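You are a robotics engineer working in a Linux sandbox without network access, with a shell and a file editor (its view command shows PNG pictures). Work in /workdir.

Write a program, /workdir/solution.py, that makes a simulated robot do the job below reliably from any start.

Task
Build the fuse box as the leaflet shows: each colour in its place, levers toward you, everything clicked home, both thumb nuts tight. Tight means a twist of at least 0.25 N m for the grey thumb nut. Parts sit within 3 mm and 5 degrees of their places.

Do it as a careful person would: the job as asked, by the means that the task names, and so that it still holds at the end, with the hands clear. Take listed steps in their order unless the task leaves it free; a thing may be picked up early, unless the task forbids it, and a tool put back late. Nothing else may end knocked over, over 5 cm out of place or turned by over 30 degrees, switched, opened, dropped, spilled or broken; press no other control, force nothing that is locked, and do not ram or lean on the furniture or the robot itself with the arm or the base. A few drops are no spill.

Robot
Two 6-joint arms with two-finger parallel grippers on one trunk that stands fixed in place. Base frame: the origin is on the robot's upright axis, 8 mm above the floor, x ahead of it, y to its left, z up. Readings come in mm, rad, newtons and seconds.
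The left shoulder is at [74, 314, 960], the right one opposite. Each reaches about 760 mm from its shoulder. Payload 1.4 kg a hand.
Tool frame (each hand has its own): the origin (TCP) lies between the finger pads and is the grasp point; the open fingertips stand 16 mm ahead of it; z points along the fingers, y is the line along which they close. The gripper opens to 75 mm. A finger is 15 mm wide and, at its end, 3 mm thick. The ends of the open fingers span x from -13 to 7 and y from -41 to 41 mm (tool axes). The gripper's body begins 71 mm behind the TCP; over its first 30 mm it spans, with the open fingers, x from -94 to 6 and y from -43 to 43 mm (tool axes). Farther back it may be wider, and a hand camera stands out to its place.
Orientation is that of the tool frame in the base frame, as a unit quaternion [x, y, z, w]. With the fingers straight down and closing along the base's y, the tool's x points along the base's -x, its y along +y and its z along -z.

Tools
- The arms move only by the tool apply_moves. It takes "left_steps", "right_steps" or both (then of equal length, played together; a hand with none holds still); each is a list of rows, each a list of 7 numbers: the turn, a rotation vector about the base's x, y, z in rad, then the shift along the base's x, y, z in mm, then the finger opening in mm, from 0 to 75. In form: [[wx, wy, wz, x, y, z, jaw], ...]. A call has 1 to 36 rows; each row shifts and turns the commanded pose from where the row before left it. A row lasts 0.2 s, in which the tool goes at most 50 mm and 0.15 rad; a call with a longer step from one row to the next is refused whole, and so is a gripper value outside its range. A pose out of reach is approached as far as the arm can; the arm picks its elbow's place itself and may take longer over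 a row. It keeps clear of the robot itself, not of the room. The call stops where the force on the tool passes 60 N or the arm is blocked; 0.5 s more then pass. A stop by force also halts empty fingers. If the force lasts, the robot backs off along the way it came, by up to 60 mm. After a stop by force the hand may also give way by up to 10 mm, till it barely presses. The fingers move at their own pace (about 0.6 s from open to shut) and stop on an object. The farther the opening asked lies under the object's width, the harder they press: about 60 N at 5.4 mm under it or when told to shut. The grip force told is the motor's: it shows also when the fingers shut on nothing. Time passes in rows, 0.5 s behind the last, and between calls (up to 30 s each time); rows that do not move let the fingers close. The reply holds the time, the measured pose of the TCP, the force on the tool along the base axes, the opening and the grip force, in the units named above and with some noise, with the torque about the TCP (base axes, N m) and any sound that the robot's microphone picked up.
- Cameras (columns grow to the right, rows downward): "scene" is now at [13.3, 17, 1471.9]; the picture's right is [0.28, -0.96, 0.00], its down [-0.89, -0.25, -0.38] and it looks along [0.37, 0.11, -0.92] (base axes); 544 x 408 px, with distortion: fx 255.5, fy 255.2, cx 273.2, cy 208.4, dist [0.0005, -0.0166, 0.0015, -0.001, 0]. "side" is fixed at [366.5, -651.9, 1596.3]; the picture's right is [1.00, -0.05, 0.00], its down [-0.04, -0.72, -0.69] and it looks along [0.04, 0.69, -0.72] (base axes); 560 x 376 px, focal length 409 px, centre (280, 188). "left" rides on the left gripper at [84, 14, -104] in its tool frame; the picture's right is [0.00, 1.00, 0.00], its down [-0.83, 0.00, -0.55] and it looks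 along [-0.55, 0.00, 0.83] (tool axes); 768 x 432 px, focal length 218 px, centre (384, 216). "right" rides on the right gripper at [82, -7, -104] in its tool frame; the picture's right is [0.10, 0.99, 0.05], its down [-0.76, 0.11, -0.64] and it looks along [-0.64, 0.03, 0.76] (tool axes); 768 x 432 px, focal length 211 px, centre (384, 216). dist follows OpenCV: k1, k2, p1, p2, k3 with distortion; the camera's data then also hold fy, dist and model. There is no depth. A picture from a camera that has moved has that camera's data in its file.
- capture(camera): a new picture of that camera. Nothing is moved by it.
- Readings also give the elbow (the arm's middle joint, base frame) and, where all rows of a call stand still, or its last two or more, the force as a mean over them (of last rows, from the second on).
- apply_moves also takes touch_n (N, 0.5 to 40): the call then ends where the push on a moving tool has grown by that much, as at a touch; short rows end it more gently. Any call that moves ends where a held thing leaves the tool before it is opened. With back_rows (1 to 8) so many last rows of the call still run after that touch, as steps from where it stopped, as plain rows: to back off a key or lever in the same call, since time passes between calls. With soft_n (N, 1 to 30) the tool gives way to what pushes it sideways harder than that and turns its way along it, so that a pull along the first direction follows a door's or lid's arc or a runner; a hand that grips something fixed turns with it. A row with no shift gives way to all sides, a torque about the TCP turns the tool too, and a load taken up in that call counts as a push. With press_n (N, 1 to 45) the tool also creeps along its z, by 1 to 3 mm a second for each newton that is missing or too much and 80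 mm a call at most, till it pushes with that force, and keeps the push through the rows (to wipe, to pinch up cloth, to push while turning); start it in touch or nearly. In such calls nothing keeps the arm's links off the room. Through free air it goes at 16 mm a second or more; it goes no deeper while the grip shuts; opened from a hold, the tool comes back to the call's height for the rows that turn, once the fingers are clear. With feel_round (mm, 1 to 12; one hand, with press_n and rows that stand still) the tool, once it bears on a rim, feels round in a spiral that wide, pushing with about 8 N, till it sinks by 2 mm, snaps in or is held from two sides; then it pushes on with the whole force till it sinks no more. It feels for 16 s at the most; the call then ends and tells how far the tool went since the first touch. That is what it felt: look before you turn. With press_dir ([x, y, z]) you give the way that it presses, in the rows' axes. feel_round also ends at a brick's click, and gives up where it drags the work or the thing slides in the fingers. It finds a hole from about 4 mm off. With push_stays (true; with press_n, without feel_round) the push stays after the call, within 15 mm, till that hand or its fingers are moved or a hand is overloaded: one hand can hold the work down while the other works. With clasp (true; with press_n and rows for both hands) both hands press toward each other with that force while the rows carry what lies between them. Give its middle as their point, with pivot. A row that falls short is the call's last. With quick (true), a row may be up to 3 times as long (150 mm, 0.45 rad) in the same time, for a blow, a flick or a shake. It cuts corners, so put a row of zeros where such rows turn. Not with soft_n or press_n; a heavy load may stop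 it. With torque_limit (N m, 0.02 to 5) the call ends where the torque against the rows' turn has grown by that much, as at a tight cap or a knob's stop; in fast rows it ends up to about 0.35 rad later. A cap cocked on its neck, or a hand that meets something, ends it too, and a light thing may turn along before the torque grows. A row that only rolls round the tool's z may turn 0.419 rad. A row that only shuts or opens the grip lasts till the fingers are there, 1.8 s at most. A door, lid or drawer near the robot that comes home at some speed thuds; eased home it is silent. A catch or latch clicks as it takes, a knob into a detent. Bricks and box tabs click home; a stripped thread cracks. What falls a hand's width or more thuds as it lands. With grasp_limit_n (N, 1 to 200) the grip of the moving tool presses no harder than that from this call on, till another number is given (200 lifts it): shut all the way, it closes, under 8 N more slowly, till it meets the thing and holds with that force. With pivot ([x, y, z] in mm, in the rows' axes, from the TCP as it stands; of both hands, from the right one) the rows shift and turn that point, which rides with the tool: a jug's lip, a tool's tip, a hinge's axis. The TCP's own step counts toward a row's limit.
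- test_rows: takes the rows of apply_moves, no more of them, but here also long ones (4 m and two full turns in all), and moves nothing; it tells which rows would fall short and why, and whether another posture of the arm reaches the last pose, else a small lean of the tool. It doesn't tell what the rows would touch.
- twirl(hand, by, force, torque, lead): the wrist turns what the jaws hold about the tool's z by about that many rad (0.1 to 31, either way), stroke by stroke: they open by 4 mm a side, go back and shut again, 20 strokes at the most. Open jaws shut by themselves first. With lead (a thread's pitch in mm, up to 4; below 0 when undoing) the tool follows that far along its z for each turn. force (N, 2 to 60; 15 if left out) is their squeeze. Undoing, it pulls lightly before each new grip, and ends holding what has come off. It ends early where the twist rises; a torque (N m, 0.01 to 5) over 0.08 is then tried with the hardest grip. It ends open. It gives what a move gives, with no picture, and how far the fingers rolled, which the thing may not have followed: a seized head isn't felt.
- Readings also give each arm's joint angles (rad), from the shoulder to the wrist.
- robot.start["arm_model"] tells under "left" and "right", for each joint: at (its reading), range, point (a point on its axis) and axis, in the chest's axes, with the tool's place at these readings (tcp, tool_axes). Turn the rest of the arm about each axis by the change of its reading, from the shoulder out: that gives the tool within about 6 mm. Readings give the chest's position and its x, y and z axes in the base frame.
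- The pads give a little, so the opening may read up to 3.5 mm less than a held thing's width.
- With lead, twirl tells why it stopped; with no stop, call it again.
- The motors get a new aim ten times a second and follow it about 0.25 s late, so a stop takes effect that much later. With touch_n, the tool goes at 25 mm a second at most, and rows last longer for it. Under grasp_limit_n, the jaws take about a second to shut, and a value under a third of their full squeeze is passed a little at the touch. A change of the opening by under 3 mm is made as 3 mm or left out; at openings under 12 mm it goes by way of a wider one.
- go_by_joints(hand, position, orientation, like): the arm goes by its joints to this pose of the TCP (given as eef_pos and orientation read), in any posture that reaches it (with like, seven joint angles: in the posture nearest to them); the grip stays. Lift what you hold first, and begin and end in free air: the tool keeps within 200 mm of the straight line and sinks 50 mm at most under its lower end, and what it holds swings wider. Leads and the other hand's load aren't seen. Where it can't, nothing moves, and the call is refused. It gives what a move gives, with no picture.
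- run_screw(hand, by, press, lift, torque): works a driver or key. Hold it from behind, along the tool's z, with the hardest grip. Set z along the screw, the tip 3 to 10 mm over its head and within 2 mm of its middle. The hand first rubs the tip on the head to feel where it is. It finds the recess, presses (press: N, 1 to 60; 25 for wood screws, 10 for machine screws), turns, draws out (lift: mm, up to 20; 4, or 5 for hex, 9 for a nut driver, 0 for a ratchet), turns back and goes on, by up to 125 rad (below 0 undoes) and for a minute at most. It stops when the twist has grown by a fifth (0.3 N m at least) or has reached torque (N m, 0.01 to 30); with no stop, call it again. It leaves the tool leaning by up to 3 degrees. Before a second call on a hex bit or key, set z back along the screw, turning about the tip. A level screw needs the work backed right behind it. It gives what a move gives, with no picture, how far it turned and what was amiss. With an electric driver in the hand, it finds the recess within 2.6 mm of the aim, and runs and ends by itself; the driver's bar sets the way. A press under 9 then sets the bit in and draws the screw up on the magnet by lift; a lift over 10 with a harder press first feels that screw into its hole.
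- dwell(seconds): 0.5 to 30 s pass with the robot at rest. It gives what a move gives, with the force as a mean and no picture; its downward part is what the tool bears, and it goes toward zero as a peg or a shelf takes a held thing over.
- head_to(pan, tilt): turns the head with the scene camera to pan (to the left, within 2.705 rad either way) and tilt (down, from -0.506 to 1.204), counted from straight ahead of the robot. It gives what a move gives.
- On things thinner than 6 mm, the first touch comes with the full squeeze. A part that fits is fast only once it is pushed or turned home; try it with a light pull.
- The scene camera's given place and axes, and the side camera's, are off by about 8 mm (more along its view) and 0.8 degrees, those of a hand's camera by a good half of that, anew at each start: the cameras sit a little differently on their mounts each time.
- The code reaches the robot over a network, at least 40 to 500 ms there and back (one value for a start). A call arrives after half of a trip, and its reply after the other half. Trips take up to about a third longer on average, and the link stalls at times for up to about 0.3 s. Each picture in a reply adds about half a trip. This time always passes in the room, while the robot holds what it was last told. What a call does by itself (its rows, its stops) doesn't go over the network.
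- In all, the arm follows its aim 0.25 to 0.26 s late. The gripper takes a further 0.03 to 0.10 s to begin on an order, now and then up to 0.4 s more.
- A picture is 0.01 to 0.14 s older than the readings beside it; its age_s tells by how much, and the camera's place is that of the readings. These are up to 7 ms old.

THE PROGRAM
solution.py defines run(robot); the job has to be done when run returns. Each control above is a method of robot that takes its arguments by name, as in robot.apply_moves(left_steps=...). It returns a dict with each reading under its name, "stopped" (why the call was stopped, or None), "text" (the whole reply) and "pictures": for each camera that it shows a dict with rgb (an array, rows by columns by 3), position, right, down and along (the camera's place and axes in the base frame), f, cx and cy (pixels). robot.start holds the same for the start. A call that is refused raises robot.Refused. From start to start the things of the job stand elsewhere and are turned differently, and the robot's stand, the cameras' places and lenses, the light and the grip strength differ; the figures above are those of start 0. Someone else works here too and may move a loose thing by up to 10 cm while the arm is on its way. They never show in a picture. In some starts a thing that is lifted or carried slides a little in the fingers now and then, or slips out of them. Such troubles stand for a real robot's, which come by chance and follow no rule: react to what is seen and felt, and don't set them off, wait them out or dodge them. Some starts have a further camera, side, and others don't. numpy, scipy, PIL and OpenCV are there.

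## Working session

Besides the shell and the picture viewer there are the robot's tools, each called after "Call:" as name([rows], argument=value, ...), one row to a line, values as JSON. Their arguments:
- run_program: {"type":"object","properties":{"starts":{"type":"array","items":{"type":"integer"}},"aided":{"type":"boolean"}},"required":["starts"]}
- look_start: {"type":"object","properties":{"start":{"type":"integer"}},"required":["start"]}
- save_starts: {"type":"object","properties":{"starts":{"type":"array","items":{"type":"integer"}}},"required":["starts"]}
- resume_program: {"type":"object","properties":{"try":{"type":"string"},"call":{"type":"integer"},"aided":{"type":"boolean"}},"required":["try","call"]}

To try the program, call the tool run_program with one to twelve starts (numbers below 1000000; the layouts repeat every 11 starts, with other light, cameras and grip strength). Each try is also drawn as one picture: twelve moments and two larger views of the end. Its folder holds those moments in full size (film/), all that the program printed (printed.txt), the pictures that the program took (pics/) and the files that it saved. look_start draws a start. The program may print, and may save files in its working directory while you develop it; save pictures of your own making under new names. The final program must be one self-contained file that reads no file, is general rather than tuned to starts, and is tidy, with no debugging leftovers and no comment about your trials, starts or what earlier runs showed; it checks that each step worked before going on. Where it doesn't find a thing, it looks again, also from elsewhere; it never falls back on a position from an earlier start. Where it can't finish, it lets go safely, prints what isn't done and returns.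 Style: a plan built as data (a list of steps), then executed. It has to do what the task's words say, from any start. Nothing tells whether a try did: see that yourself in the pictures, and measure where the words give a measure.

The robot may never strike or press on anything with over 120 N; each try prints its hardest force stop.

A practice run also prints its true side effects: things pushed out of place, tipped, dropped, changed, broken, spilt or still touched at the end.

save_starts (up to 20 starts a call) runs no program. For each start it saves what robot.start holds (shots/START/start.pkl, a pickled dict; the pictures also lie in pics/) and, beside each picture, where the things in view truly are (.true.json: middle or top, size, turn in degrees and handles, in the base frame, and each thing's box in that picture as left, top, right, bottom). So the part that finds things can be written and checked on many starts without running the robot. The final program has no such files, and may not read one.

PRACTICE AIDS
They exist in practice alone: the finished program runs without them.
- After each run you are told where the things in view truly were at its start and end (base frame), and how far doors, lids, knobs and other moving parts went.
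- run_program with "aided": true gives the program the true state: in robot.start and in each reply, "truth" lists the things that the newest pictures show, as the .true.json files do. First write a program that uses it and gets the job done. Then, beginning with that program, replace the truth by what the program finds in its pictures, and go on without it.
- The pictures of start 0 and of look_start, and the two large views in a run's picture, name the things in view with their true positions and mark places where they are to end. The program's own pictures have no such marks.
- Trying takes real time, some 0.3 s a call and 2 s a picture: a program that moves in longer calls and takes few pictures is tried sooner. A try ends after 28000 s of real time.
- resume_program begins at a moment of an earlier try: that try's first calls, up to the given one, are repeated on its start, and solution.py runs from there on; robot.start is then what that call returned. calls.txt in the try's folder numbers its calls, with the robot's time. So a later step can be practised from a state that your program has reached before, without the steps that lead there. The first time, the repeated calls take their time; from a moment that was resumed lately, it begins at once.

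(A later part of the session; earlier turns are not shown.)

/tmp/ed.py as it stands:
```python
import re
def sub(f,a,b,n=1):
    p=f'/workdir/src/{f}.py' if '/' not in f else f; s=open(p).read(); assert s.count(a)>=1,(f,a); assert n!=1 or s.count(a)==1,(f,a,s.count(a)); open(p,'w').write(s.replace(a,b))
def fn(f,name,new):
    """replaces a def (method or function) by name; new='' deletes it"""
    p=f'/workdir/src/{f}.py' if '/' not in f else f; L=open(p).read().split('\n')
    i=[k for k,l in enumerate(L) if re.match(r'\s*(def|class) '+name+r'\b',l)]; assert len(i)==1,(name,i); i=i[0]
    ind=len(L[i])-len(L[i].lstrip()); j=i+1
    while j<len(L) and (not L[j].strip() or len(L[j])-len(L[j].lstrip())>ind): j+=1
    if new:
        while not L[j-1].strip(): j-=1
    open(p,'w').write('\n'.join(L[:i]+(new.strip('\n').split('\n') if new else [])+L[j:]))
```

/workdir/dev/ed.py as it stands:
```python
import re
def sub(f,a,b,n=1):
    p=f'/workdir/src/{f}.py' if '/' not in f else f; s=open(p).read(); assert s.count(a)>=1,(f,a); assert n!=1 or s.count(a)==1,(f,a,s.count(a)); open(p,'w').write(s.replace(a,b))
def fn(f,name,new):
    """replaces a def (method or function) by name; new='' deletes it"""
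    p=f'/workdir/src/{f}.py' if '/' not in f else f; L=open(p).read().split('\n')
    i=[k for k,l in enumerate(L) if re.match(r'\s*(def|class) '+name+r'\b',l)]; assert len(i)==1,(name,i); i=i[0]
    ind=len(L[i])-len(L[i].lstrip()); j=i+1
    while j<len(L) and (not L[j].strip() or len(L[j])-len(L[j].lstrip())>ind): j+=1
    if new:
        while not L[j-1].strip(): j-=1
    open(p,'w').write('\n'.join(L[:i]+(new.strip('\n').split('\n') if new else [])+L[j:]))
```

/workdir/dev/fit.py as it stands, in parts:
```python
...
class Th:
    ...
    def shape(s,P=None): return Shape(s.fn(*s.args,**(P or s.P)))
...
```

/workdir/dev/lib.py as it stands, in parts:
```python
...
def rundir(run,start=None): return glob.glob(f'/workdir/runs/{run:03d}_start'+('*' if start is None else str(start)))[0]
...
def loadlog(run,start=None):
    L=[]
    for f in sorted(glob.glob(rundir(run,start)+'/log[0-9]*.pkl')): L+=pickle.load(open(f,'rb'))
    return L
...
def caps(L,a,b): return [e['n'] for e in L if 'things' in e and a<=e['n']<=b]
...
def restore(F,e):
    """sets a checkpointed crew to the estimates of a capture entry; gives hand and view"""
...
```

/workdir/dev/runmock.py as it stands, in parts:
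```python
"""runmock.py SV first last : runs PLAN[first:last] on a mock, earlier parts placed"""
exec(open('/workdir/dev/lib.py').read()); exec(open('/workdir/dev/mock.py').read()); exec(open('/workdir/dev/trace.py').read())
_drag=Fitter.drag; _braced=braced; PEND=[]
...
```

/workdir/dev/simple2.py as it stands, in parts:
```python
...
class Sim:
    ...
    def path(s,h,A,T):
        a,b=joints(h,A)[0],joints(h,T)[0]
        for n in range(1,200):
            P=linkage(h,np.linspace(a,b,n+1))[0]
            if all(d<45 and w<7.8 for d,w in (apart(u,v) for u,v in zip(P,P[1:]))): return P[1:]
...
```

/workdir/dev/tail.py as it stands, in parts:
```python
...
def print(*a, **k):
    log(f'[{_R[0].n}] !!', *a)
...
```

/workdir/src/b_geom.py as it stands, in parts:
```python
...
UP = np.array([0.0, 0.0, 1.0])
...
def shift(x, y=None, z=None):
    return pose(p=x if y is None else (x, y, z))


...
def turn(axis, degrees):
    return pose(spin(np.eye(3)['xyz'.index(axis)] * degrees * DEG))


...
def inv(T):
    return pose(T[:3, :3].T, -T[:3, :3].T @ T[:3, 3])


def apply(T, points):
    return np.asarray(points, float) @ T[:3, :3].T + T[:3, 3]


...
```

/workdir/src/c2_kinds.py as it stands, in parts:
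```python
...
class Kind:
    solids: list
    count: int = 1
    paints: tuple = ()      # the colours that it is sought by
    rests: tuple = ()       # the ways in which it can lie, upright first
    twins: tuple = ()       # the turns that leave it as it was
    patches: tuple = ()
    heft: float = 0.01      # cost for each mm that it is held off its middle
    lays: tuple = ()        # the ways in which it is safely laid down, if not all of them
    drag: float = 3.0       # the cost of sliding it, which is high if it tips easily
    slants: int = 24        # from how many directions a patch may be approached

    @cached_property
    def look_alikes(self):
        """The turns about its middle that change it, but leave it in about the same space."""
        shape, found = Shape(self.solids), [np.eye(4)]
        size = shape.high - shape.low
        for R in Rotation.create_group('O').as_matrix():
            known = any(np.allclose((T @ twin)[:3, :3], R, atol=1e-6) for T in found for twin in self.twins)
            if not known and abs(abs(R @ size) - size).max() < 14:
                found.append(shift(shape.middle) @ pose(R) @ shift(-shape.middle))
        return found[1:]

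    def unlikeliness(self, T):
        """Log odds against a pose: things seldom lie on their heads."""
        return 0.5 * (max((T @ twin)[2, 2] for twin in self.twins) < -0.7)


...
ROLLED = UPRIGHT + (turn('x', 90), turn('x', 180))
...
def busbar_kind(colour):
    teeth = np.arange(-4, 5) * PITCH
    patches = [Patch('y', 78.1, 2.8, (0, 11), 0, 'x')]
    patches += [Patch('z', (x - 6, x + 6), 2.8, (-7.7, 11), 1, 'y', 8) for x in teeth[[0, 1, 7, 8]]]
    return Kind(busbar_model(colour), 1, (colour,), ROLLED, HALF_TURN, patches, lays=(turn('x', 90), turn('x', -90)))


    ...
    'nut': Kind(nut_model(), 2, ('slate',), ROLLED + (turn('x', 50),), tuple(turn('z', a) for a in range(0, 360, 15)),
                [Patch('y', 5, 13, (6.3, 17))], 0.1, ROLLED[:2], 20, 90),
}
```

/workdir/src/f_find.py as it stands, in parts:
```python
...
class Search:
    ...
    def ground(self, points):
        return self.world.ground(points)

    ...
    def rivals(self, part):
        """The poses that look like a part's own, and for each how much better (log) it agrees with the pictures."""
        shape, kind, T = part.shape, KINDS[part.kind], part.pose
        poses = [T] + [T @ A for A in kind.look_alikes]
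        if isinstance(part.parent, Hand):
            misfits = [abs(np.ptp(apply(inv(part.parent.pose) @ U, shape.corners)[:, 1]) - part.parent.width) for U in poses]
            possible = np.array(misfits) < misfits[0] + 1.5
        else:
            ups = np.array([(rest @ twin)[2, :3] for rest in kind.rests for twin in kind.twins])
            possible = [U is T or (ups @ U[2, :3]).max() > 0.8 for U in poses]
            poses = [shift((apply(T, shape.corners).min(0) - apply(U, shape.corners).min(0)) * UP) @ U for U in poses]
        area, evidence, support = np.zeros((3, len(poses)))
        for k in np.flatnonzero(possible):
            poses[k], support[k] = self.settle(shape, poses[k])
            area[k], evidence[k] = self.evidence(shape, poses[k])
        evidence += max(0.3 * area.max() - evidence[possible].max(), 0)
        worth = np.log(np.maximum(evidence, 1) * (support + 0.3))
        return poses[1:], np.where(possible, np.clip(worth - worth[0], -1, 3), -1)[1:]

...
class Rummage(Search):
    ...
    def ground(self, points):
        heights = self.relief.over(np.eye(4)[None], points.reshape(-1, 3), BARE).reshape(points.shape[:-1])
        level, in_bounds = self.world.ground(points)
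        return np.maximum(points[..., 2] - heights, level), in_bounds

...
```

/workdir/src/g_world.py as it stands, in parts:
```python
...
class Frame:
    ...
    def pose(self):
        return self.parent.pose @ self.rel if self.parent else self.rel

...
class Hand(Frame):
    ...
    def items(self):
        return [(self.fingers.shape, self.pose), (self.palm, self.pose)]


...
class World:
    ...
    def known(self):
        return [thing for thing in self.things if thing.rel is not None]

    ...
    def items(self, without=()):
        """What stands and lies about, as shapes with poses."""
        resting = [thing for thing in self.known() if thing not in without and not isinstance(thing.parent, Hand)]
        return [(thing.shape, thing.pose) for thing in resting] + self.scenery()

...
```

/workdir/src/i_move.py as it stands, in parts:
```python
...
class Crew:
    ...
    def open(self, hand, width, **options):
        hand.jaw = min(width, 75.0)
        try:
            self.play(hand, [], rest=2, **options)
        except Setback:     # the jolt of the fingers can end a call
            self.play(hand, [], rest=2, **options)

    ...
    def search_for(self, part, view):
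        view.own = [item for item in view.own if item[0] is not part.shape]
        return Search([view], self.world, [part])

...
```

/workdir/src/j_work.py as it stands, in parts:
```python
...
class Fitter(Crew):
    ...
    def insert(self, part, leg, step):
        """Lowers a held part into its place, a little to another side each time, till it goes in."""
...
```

View /workdir/runs/026_start34/film.png

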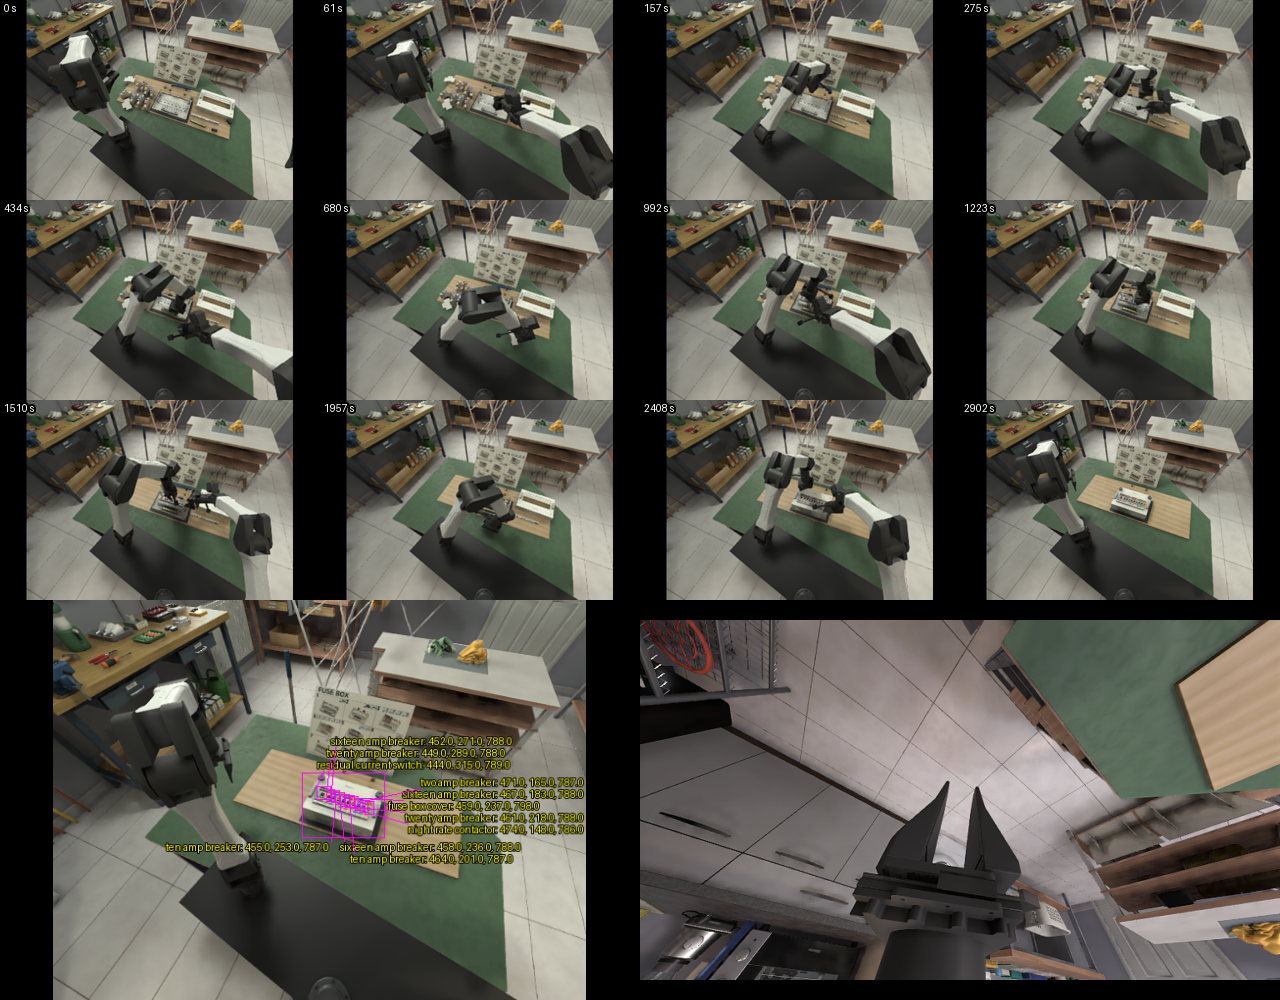

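```bash
cd /workdir; cat > dev/nuts.py <<'EOF'
import sys,re
for st in sys.argv[2:]:
    for l in open(f'/workdir/runs/0{sys.argv[1]}_start{st}/trace.txt'):
        if '!! final' in l: print(st,l.split()[0],' '.join(str(round(100*float(x))) for x in re.findall(r'\(([-0-9.]+)\)',l)))
EOF
python3 dev/nuts.py 26 34 35 36 39 42 52; grep -v -e '!! nut \[' runs/026_start38/trace.txt | awk -F'[][]' '$2>560 && $2<1320 || /off/ && p {p=0; print; } $2>560 && $2<1320 {p=1}' | cut -c1-130 | tail -42; ./q "
for st in (34,35,36,38,39,42,52):
    L=loadlog(26,st); print(st,[(e['n'],t[:50]) for e in L if (t:=re.sub(r'hardest press[^|]*(\| )?','',extra_text(e['r']))) and 'snap' not in t] if (re:=__import__('re')) else 0)
" 2>&1 | cut -c1-900
```

```text
34 [1450] 20 32 32 28 28 31 32 32 38 34 36 36 27 43 44 41 44 41 47 48 51
34 [1613] 20 39 34 36 46 31 26 38 41 53 49
35 [1177] 17 24 29 32 27 35 38 38 36 35 36 36 41 35 42 40 40 36 43 45 49 54
35 [1370] 10 27 24 30 37 32 31 41 45 45 53
36 [1409] 6 0 6 5 10 10 5 10
36 [1447] 20 20 32 40 34 51 32 59 45
36 [1768] 15 12 19 13 -5 15 17 23 22 17 16 19 21 22 31 37 37 32 38 38 42 48 47 49
39 [1512] 30 36 40 39 51 49 54
39 [1727] 13 23 38 25 24 28 26 29 31 42 39 44 42 65
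42 [1300] 26 24 26 33 21 21 26 24 32 30 40 31 39 33 37 36 37 35 39 39 40 41 45 44 47 44 47
42 [1460] 24 10 16 15 26 26 28 25 41 46 48 53
52 [988] 25 24 27 34 34 35 40 39 38 46 46 48 48
52 [1182] 37 40 37 32 28 23 41 38 48 60
[591] blue pick c9.9 l at[0,0,51] yy z[-0.3,0.0,-1.0] sk0 lean15
[605] blue lay c0.0 [310.0,60.0]
[618] blue pick c2.2 r at[7,0,54] yy z[-0.3,0.0,-1.0] sk0 lean15
[635] blue fit c0.0
   off [0.1,0.1,0.2] [0.1,-0.4,-0.1] sup 0.32 base [-3.3,5.5,0.1] [-0.2,0.0,1.5]
[676] green pick c10.2 l at[0,-13,50] yx z[0.0,0.3,-1.0] sk0 lean15
[693] green lay c0.0 [310.0,60.0]
[706] green pick c2.1 r at[6,0,51] yy z[-0.3,0.0,-1.0] sk0 lean15
[719] green fit c0.0
   off [-0.2,0.1,0.1] [-0.1,0.3,-0.3] sup 0.44 base [-3.4,5.9,0.1] [-0.2,-0.0,1.5]
[756] orange pick c10.1 l at[0,0,50] yx z[0.0,-0.5,-0.9] sk0 lean30
[771] orange lay c0.0 [310.0,60.0]
[783] orange pick c2.0 r at[6,0,51] yy z[-0.3,0.0,-1.0] sk0 lean15
[797] orange fit c0.0
   off [-0.3,-0.1,-0.2] [0.0,0.1,-0.0] sup 0.49 base [-4.3,6.0,0.1] [-0.2,-0.0,1.4]
[836] !! brown busbar: no way to bring it is found
[844] nut pick c2.8 l at[0,0,11] yy z[-0.6,0.0,-0.8] sk0 lean40
[859] nut lay c3.2 [330.0,1.0]
[870] brown busbar drag c19.7 l from[-57.0,155.0,-1.0] by[-200.0,0.0,0.0] at[-62.0,6.0,3.0] lean34
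[880] brown busbar drag c15.7 l from[-257.0,159.0,0.0] by[-0.0,-140.0,0.0] at[-4.0,5.0,0.0] lean32
[891] brown busbar pick c21.0 l at[-67,4,2] yz z[-0.0,-1.0,0.0] sk0 lean0
[902] brown busbar hand_over c0.0 r at[0,0,7] yy z[0.0,0.0,-1.0] sk0.0 lean66
[921] brown busbar fit c2.4
   off [-0.1,0.0,0.3] [-0.0,0.1,-0.0] sup 0.30 base [-4.9,5.7,0.1] [-0.2,-0.0,1.4]
[943] blue busbar pick c13.2 r at[-22,0,7] yy z[0.0,0.0,-1.0] sk-27 lean0
[956] blue busbar fit c0.0
   off [0.0,0.2,0.6] [-0.0,-0.1,-0.1] sup 0.28 base [-5.1,5.7,0.2] [-0.2,-0.1,1.4]
[982] cover pick c16.1 r at[109,-12,50] yx z[0.0,-0.3,-1.0] sk0 lean15
[994] cover lay c0.0 [310.0,160.0]
[1007] nut pick c5.5 l at[0,0,11] yy z[0.7,0.0,-0.7] sk0 lean48
[1024] nut lay c3.0 [490.0,220.0]
[1033] cover pick c4.5 r at[109,5,48] yx z[0.0,-0.0,-1.0] sk0 lean0
[1047] cover fit c0.0
[1285] cover lay c9.9 [311.0,160.0]
[1299] !! cover: the cover does not go into its place
[1299] cover pick c8.8 r at[109,5,50] yx z[0.0,-0.0,-1.0] sk0 lean0
[1311] cover fit c0.0
34 []
35 []
36 [(398, 'heard: pop'), (1575, 'heard: thud | stopped in row 9 (left hand): the he')]
38 [(2118, 'stopped in row 23 (left hand): the held thing left')]
39 [(713, 'stopped in row 6 (right hand): the held thing left')]
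42 [(631, 'stopped in row 2 (left hand): the held thing left '), (883, 'stopped in row 8 (right hand): the held thing left')]
52 [(1146, 'stopped in row 14 (left hand): the held thing left')]
```

```bash
cd /workdir; ./q "
L=loadlog(26,38)
moves([e for e in L if e['n']>940],'blue comb'); print(); moves([e for e in L if e['n']>935],'brown comb')
tcalls(L,956,982,'blue comb')
print(caps(L,940,1075))
"
```

```text
942 [678.0, -143.0, 746.0] -104.0 180 [737.0, 755.0]
955 [678.0, -143.0, 759.0] -105.0 154 [749.0, 768.0]
957 [514.0, -131.0, 816.0] -100.0 178 [804.0, 829.0]
960 [511.0, -125.0, 815.0] -99.0 178 [803.0, 827.0]
964 [511.0, -122.0, 814.0] -98.0 180 [805.0, 824.0]
974 [512.0, -125.0, 805.0] -99.0 179 [795.0, 815.0]
1187 [513.0, -123.0, 804.0] -98.0 180 [795.0, 814.0]
1357 [513.0, -121.0, 804.0] -98.0 180 [795.0, 814.0]
1525 [514.0, -119.0, 804.0] -97.0 180 [795.0, 814.0]
1727 [515.0, -117.0, 804.0] -96.0 180 [795.0, 814.0]
1962 [517.0, -119.0, 804.0] -97.0 180 [795.0, 814.0]
2036 [518.0, -121.0, 804.0] -98.0 180 [795.0, 814.0]
2090 [520.0, -122.0, 805.0] -99.0 177 [795.0, 814.0]
2168 [520.0, -124.0, 804.0] -100.0 180 [795.0, 814.0]
2213 [522.0, -126.0, 804.0] -101.0 180 [795.0, 814.0]
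2260 [524.0, -127.0, 804.0] -101.0 180 [795.0, 814.0]
2301 [525.0, -129.0, 804.0] -102.0 180 [795.0, 814.0]
2345 [527.0, -131.0, 805.0] -103.0 178 [795.0, 814.0]
2420 [529.0, -132.0, 804.0] -104.0 180 [795.0, 814.0]
2470 [531.0, -134.0, 804.0] -104.0 180 [795.0, 814.0]
2509 [533.0, -135.0, 804.0] -105.0 180 [795.0, 814.0]
2557 [535.0, -137.0, 804.0] -106.0 180 [795.0, 814.0]
2581 [537.0, -138.0, 804.0] -107.0 180 [795.0, 814.0]
2633 [539.0, -140.0, 804.0] -108.0 180 [795.0, 814.0]
2682 [541.0, -141.0, 805.0] -108.0 179 [795.0, 814.0]
2752 [541.0, -143.0, 805.0] -109.0 177 [795.0, 814.0]
2839 [541.0, -145.0, 805.0] -109.0 175 [795.0, 815.0]

936 [438.0, -114.0, 798.0] -99.0 0 [788.0, 807.0]
1212 [438.0, -112.0, 797.0] -99.0 0 [788.0, 807.0]
1499 [439.0, -110.0, 797.0] -98.0 0 [788.0, 807.0]
1773 [440.0, -108.0, 797.0] -98.0 0 [788.0, 807.0]
1935 [442.0, -109.0, 797.0] -98.0 0 [788.0, 807.0]
2036 [444.0, -110.0, 797.0] -99.0 0 [788.0, 807.0]
2113 [446.0, -111.0, 797.0] -99.0 0 [788.0, 807.0]
2190 [448.0, -112.0, 797.0] -100.0 0 [788.0, 807.0]
2237 [450.0, -113.0, 797.0] -100.0 0 [788.0, 807.0]
2281 [452.0, -114.0, 797.0] -101.0 0 [788.0, 807.0]
2345 [454.0, -115.0, 797.0] -101.0 0 [788.0, 807.0]
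2420 [456.0, -116.0, 797.0] -101.0 0 [788.0, 807.0]
2440 [458.0, -116.0, 797.0] -102.0 0 [788.0, 807.0]
2492 [460.0, -117.0, 797.0] -102.0 0 [788.0, 807.0]
2533 [462.0, -117.0, 797.0] -103.0 0 [788.0, 807.0]
2581 [465.0, -118.0, 797.0] -104.0 0 [788.0, 807.0]
2633 [468.0, -119.0, 797.0] -104.0 0 [788.0, 807.0]
2709 [470.0, -119.0, 797.0] -105.0 0 [788.0, 807.0]
2820 [470.0, -121.0, 797.0] -105.0 0 [788.0, 807.0]
 | [-162,18,61]F[6,1,-1]
957 capr est[6.2,40.1,61.9][-0.7,0.2,179.1] 115/0.27 true[514.0,-131.0,816.0] y-100 t178 b0.51 | [-1,6,-3]F[0,-1,-1] | [145,-576,-117]F[0,0,2]
960 capl est[0.9,36.5,58.9][-3.6,0.3,179.9] 98/0.43 true[511.0,-125.0,815.0] y-99 t178 b0.53
961 capr est[0.9,36.2,58.6][-3.6,0.2,179.7] 117/0.22 true[511.0,-125.0,815.0] y-99 t178 b0.49 | [1,0,-2]F[1,0,-1] | [0,-1,-1]F[-2,0,-1]
964 capl est[-1.0,37.5,58.3][0.7,0.6,-179.9] 115/0.38 true[511.0,-122.0,814.0] y-98 t180 b0.54
965 capr est[-2.5,36.1,58.3][0.5,0.6,-179.7] 118/0.24 true[511.0,-122.0,814.0] y-98 t180 b0.42 | [1,-2,-1]F[-1,0,0] | [0,0,-1]F[0,1,0] | [0,0,0]F[1,0,0] | [0,0,0]F[2,0,1] | [0,0,-4]F[0,0,1] | [0,0,-4]F[0,0,1] | [0,0,-2]F[0,0,1] | [0,0,-1]F[1,0,4]
974 capl est[-0.5,37.3,49.3][1.2,-0.2,179.7] 55/0.28 true[512.0,-125.0,805.0] y-99 t179 b0.52
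975 capr est[-0.1,37.5,49.0][1.1,-0.3,179.8] 117/0.19 true[512.0,-125.0,805.0] y-99 t179 b0.38 | [-146,577,118]F[1,1,0] | [0,0,2]F[-3,0,1] | [0,0,0]F[-1,0,0] w14.6 | [0,0,10]F[0,0,-1] | [0,0,17]F[0,0,-1]
981 capr b0.40 | [51,-140,-12]F[-1,0,0]
[942, 944, 947, 949, 955, 957, 960, 961, 964, 965, 974, 975, 981, 983, 985, 987, 993, 996, 1005, 1009, 1014, 1016, 1023, 1025, 1031, 1035, 1038, 1040, 1046, 1048, 1054, 1055, 1056, 1057, 1067, 1068, 1070, 1072, 1073]
```

```bash
cd /workdir; ./q "
L=loadlog(26,38); D={e['n']:e for e in L}
crops([(D[n],'blue busbar') for n in (944,955,957,960)],size=330,cols=4)
for c in (942,955):
    F=ck(26,38,c); p=next(p for p in F.world.parts if p.kind=='blue busbar'); print(c,p.doubts,fmt(p.pose),p.grip_width,[np.degrees(rotvec(A)).round().tolist() for A in KINDS[p.kind].look_alikes])
for c,n in ((942,944),(955,955),(955,957),(955,960),(955,961)):
    F=ck(26,38,c); p=next(p for p in F.world.parts if p.kind=='blue busbar'); h,v=restore(F,D[n]); print(n,F.search_for(p,v).rivals(p)[1],p.support)
"; grep -n "def busbar_model" -A6 src/c_models.py
```

```text
942 [-0.15] [684.3, -123.8, 735.2] [0.1, 0.4, 77.4] None [[180.0, 0.0, 0.0], [90.0, 0.0, 0.0], [-90.0, -0.0, -0.0]]
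955 [-0.82 -1.   -1.  ] [687.6, -125.9, 749.1] [-22.3, -17.3, 75.8] 4.6 [[180.0, 0.0, 0.0], [90.0, 0.0, 0.0], [-90.0, -0.0, -0.0]]
944 [-0.496 -1.    -1.   ] 0.4156154787806679
955 [-0.198 -1.    -1.   ] 0.14987600124319198
957 [-0.137 -1.    -1.   ] 0.26824620986993364
960 [ 0.066 -1.    -1.   ] 0.43001943433826006
961 [-0.184 -1.    -1.   ] 0.22414506300379103
83:def busbar_model(colour):
84-    teeth = [block((x - 2.8, x + 2.8), 0.7, (-7.7, 0), 'copper') for x in np.arange(-4, 5) * PITCH]
85-    return [block(78.1, 2.8, (0, 11), colour)] + teeth
86-
87-
88-def earth_model():
89-    screws = [drum(x, 0, 2.6, (14.8, 16.3), 'zinc', 8) for x in np.arange(-4, 5) * 10.65]
```

View /workdir/v/a.png

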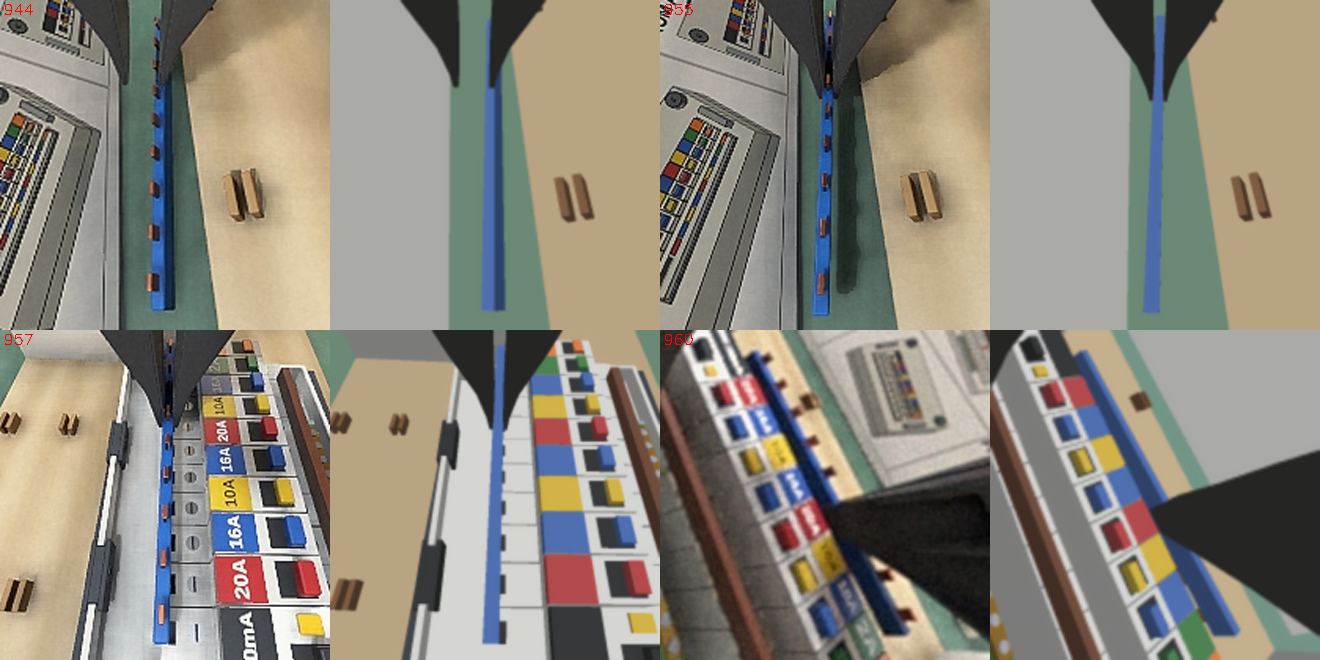

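```bash
cd /workdir; cat > dev/riv.py <<'EOF'
"""rivals test: for picks in logs: odds with the right pose, and whether wrong ones are put right"""
import re,collections
def picks(run,st,kinds):
    L=loadlog(run,st); D={e['n']:e for e in L}
    tr=[(int(m[1]),m[2],m[3]) for l in open(rundir(run,st)+'/trace.txt') if (m:=re.match(r'\[(\d+)\] (!! )?(.*)',l))]
    for (n,bad,l),nxt in zip(tr,tr[1:]):
        m=re.match(r'(.*) pick c',l)
        if bad or not m or m[1] not in kinds or nxt[1]: continue
        cs=caps(L,n,nxt[0]-1)
        for c in (cs[0],cs[-1]):
            try: F=ck(run,st,n-1 if c==cs[0] else nxt[0]-1); h,v=restore(F,D[c])
            except Exception as x: continue
            p=min((p for p in F.world.known() if p.kind==m[1]),key=lambda p:np.linalg.norm(p.centre-h.pose[:3,3]))
            yield F,p,v,c
def rivtest(runs,kinds):
    R=collections.defaultdict(list)
    for run,st in runs:
        for F,p,v,c in picks(run,st,kinds):
            S=F.search_for(p,v); poses,odds=S.rivals(p); held=isinstance(p.parent,Hand)
            R[p.kind.split()[-1],held].append((odds.max(),st,c))
    for k,v in sorted(R.items()):
        v.sort(); print(k,len(v),'median %.2f'%v[len(v)//2][0],'worst',[(round(float(a),2),b,c) for a,b,c in v[-5:]])
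EOF
RUN="exec(open('dev/riv.py').read()); rivtest([(26,s) for s in (34,35,36,38,39,42,52)]+[(25,33),(25,37)],('nut','blue busbar','brown busbar','strip','earth bar','grommet','switch'))"
./q "$RUN" > /tmp/old.txt 2>&1 &
sleep 5; python3 - <<'EOF'
import sys; sys.path.insert(0,'/workdir/dev')
from ed import *
sub('f_find', """            poses = [shift((apply(T, shape.corners).min(0) - apply(U, shape.corners).min(0)) * UP) @ U for U in poses]
""", """            floor = self.world.ground(apply(T, shape.corners))[0].min()
            lows = np.array([apply(U, shape.corners)[:, 2].min() for U in poses])
            sight = min((view.pose[:3, 3] - part.centre for view in self.views), key=np.linalg.norm)
            poses = [shift(sight / sight[2] * rise) @ U for U, rise in zip(poses, lows.clip(floor, max(lows[0], floor)) - lows)]
""")
sub('c2_kinds', """    slants: int = 24        # from how many directions a patch may be approached
""", """    slants: int = 24        # from how many directions a patch may be approached
    core: float = None      # the height of the middle of its bulk, if thin parts stand out from that
""")
sub('c2_kinds', """        size = shape.high - shape.low
""", """        size, middle = shape.high - shape.low, shift(shape.middle if self.core is None else self.core * UP)
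""")
sub('c2_kinds', "found.append(shift(shape.middle) @ pose(R) @ shift(-shape.middle))", "found.append(middle @ pose(R) @ inv(middle))")
sub('c2_kinds', "lays=(turn('x', 90), turn('x', -90)))", "lays=(turn('x', 90), turn('x', -90)), core=5.5)")
sub('c2_kinds', "0.1, ROLLED[:2], 20, 90),", "0.1, ROLLED[:2], 20, 90, 11.6),")
EOF
./q "$RUN" > /tmp/new.txt 2>&1; wait; cat /tmp/old.txt; echo; cat /tmp/new.txt; grep -n "def nut_model" -A5 src/c_models.py
```

```text
('bar', False) 10 median -0.93 worst [(-0.93, 37, 126), (-0.74, 35, 170), (-0.33, 52, 118), (-0.28, 33, 185), (0.37, 36, 115)]
('bar', True) 10 median -1.00 worst [(-1.0, 39, 439), (-1.0, 42, 146), (-0.87, 52, 130), (-0.47, 33, 199), (0.5, 36, 124)]
('busbar', False) 23 median -0.80 worst [(-0.42, 39, 1104), (-0.33, 36, 917), (-0.31, 52, 645), (-0.3, 37, 827), (-0.21, 35, 716)]
('busbar', True) 23 median -1.00 worst [(-0.46, 39, 1188), (-0.39, 52, 658), (-0.31, 37, 837), (-0.25, 35, 730), (-0.2, 38, 955)]
('grommet', False) 26 median -1.00 worst [(-0.56, 37, 43), (-0.47, 39, 383), (-0.46, 38, 77), (-0.21, 39, 338), (-0.08, 36, 43)]
('grommet', True) 26 median -1.00 worst [(-0.93, 37, 92), (-0.68, 37, 55), (-0.64, 39, 392), (-0.57, 39, 77), (0.37, 39, 350)]
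('nut', False) 20 median -0.11 worst [(0.15, 39, 1519), (0.26, 52, 1005), (0.33, 34, 1138), (0.46, 52, 832), (0.53, 36, 1255)]
('nut', True) 20 median 0.11 worst [(0.23, 39, 1384), (0.24, 34, 1309), (0.25, 33, 1255), (0.25, 33, 1315), (0.27, 52, 1017)]
('strip', False) 11 median -0.73 worst [(-0.69, 42, 1053), (-0.61, 35, 947), (-0.59, 33, 1099), (-0.57, 39, 1280), (-0.45, 39, 1304)]
('strip', True) 11 median -0.91 worst [(-0.89, 39, 1292), (-0.88, 39, 1314), (-0.81, 34, 1248), (-0.76, 42, 1062), (-0.7, 35, 957)]
('switch', False) 18 median -0.19 worst [(-0.0, 42, 177), (-0.0, 36, 172), (0.0, 34, 374), (0.02, 34, 404), (0.02, 35, 232)]
('switch', True) 18 median -0.15 worst [(0.0, 42, 199), (0.0, 35, 218), (0.0, 35, 242), (0.01, 34, 417), (0.02, 37, 201)]

('bar', False) 10 median -0.97 worst [(-0.97, 37, 126), (-0.77, 35, 170), (-0.33, 52, 118), (-0.3, 33, 185), (0.41, 36, 115)]
('bar', True) 10 median -1.00 worst [(-1.0, 39, 439), (-1.0, 42, 146), (-0.87, 52, 130), (-0.47, 33, 199), (0.5, 36, 124)]
('busbar', False) 23 median -0.57 worst [(-0.28, 37, 827), (-0.27, 42, 844), (-0.23, 35, 716), (0.17, 36, 917), (0.24, 38, 944)]
('busbar', True) 23 median -0.44 worst [(-0.27, 35, 730), (-0.25, 33, 924), (-0.14, 36, 925), (-0.03, 42, 855), (0.04, 38, 955)]
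('grommet', False) 26 median -0.91 worst [(-0.47, 39, 383), (-0.47, 38, 77), (-0.46, 39, 297), (-0.2, 39, 338), (-0.09, 36, 43)]
('grommet', True) 26 median -1.00 worst [(-0.93, 37, 92), (-0.68, 37, 55), (-0.64, 39, 392), (-0.57, 39, 77), (0.37, 39, 350)]
('nut', False) 20 median -0.10 worst [(0.09, 39, 1519), (0.27, 52, 1005), (0.34, 34, 1138), (0.48, 52, 832), (0.54, 36, 1255)]
('nut', True) 20 median -0.02 worst [(0.17, 33, 1315), (0.2, 34, 1149), (0.21, 34, 1468), (0.28, 33, 1255), (0.62, 39, 1384)]
('strip', False) 11 median -0.79 worst [(-0.78, 42, 1026), (-0.69, 42, 1053), (-0.67, 35, 947), (-0.63, 39, 1280), (-0.45, 39, 1304)]
('strip', True) 11 median -0.91 worst [(-0.89, 39, 1292), (-0.88, 39, 1314), (-0.81, 34, 1248), (-0.76, 42, 1062), (-0.7, 35, 957)]
('switch', False) 18 median -0.19 worst [(-0.0, 34, 374), (-0.0, 42, 177), (-0.0, 36, 172), (0.02, 34, 404), (0.02, 35, 232)]
('switch', True) 18 median -0.15 worst [(0.0, 42, 199), (0.0, 35, 218), (0.0, 35, 242), (0.01, 34, 417), (0.02, 37, 201)]
104:def nut_model():
105-    return [drum(0, 0, 13, (5.9, 17), 'slate'), drum(0, 0, 8.1, (0, 5.9), 'slate', 12),
106-            drum(0, 0, 2.75, (-0.06, 17.06), 'hole', 8)]
107-
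108-
109-def cover_model():
```

```bash
cd /workdir; ls; wc -l src/*; ls runs | tail -20; nproc; free -g
```

```text
bak
dev
exp
pics
q
runs
shots
solution.py
src
start0
v
    20 src/a_head.py
   159 src/b_geom.py
    83 src/c2_kinds.py
   132 src/c_models.py
   237 src/d_see.py
    85 src/e_arm.py
   306 src/f_find.py
   306 src/g_world.py
   514 src/h_plan.py
   323 src/i_move.py
   534 src/j_work.py
    51 src/k_job.py
  2750 total
019_start29
019_start30
019_start31
019_start32
020_start31
021_start31
022_start31
023_start31
024_start31
025_start33
025_start37
025_start41
025_start43
026_start34
026_start35
026_start36
026_start38
026_start39
026_start42
026_start52
2
               total        used        free      shared  buff/cache   available
Mem:               3           0           3           0           0           3
Swap:              0           0           0
```

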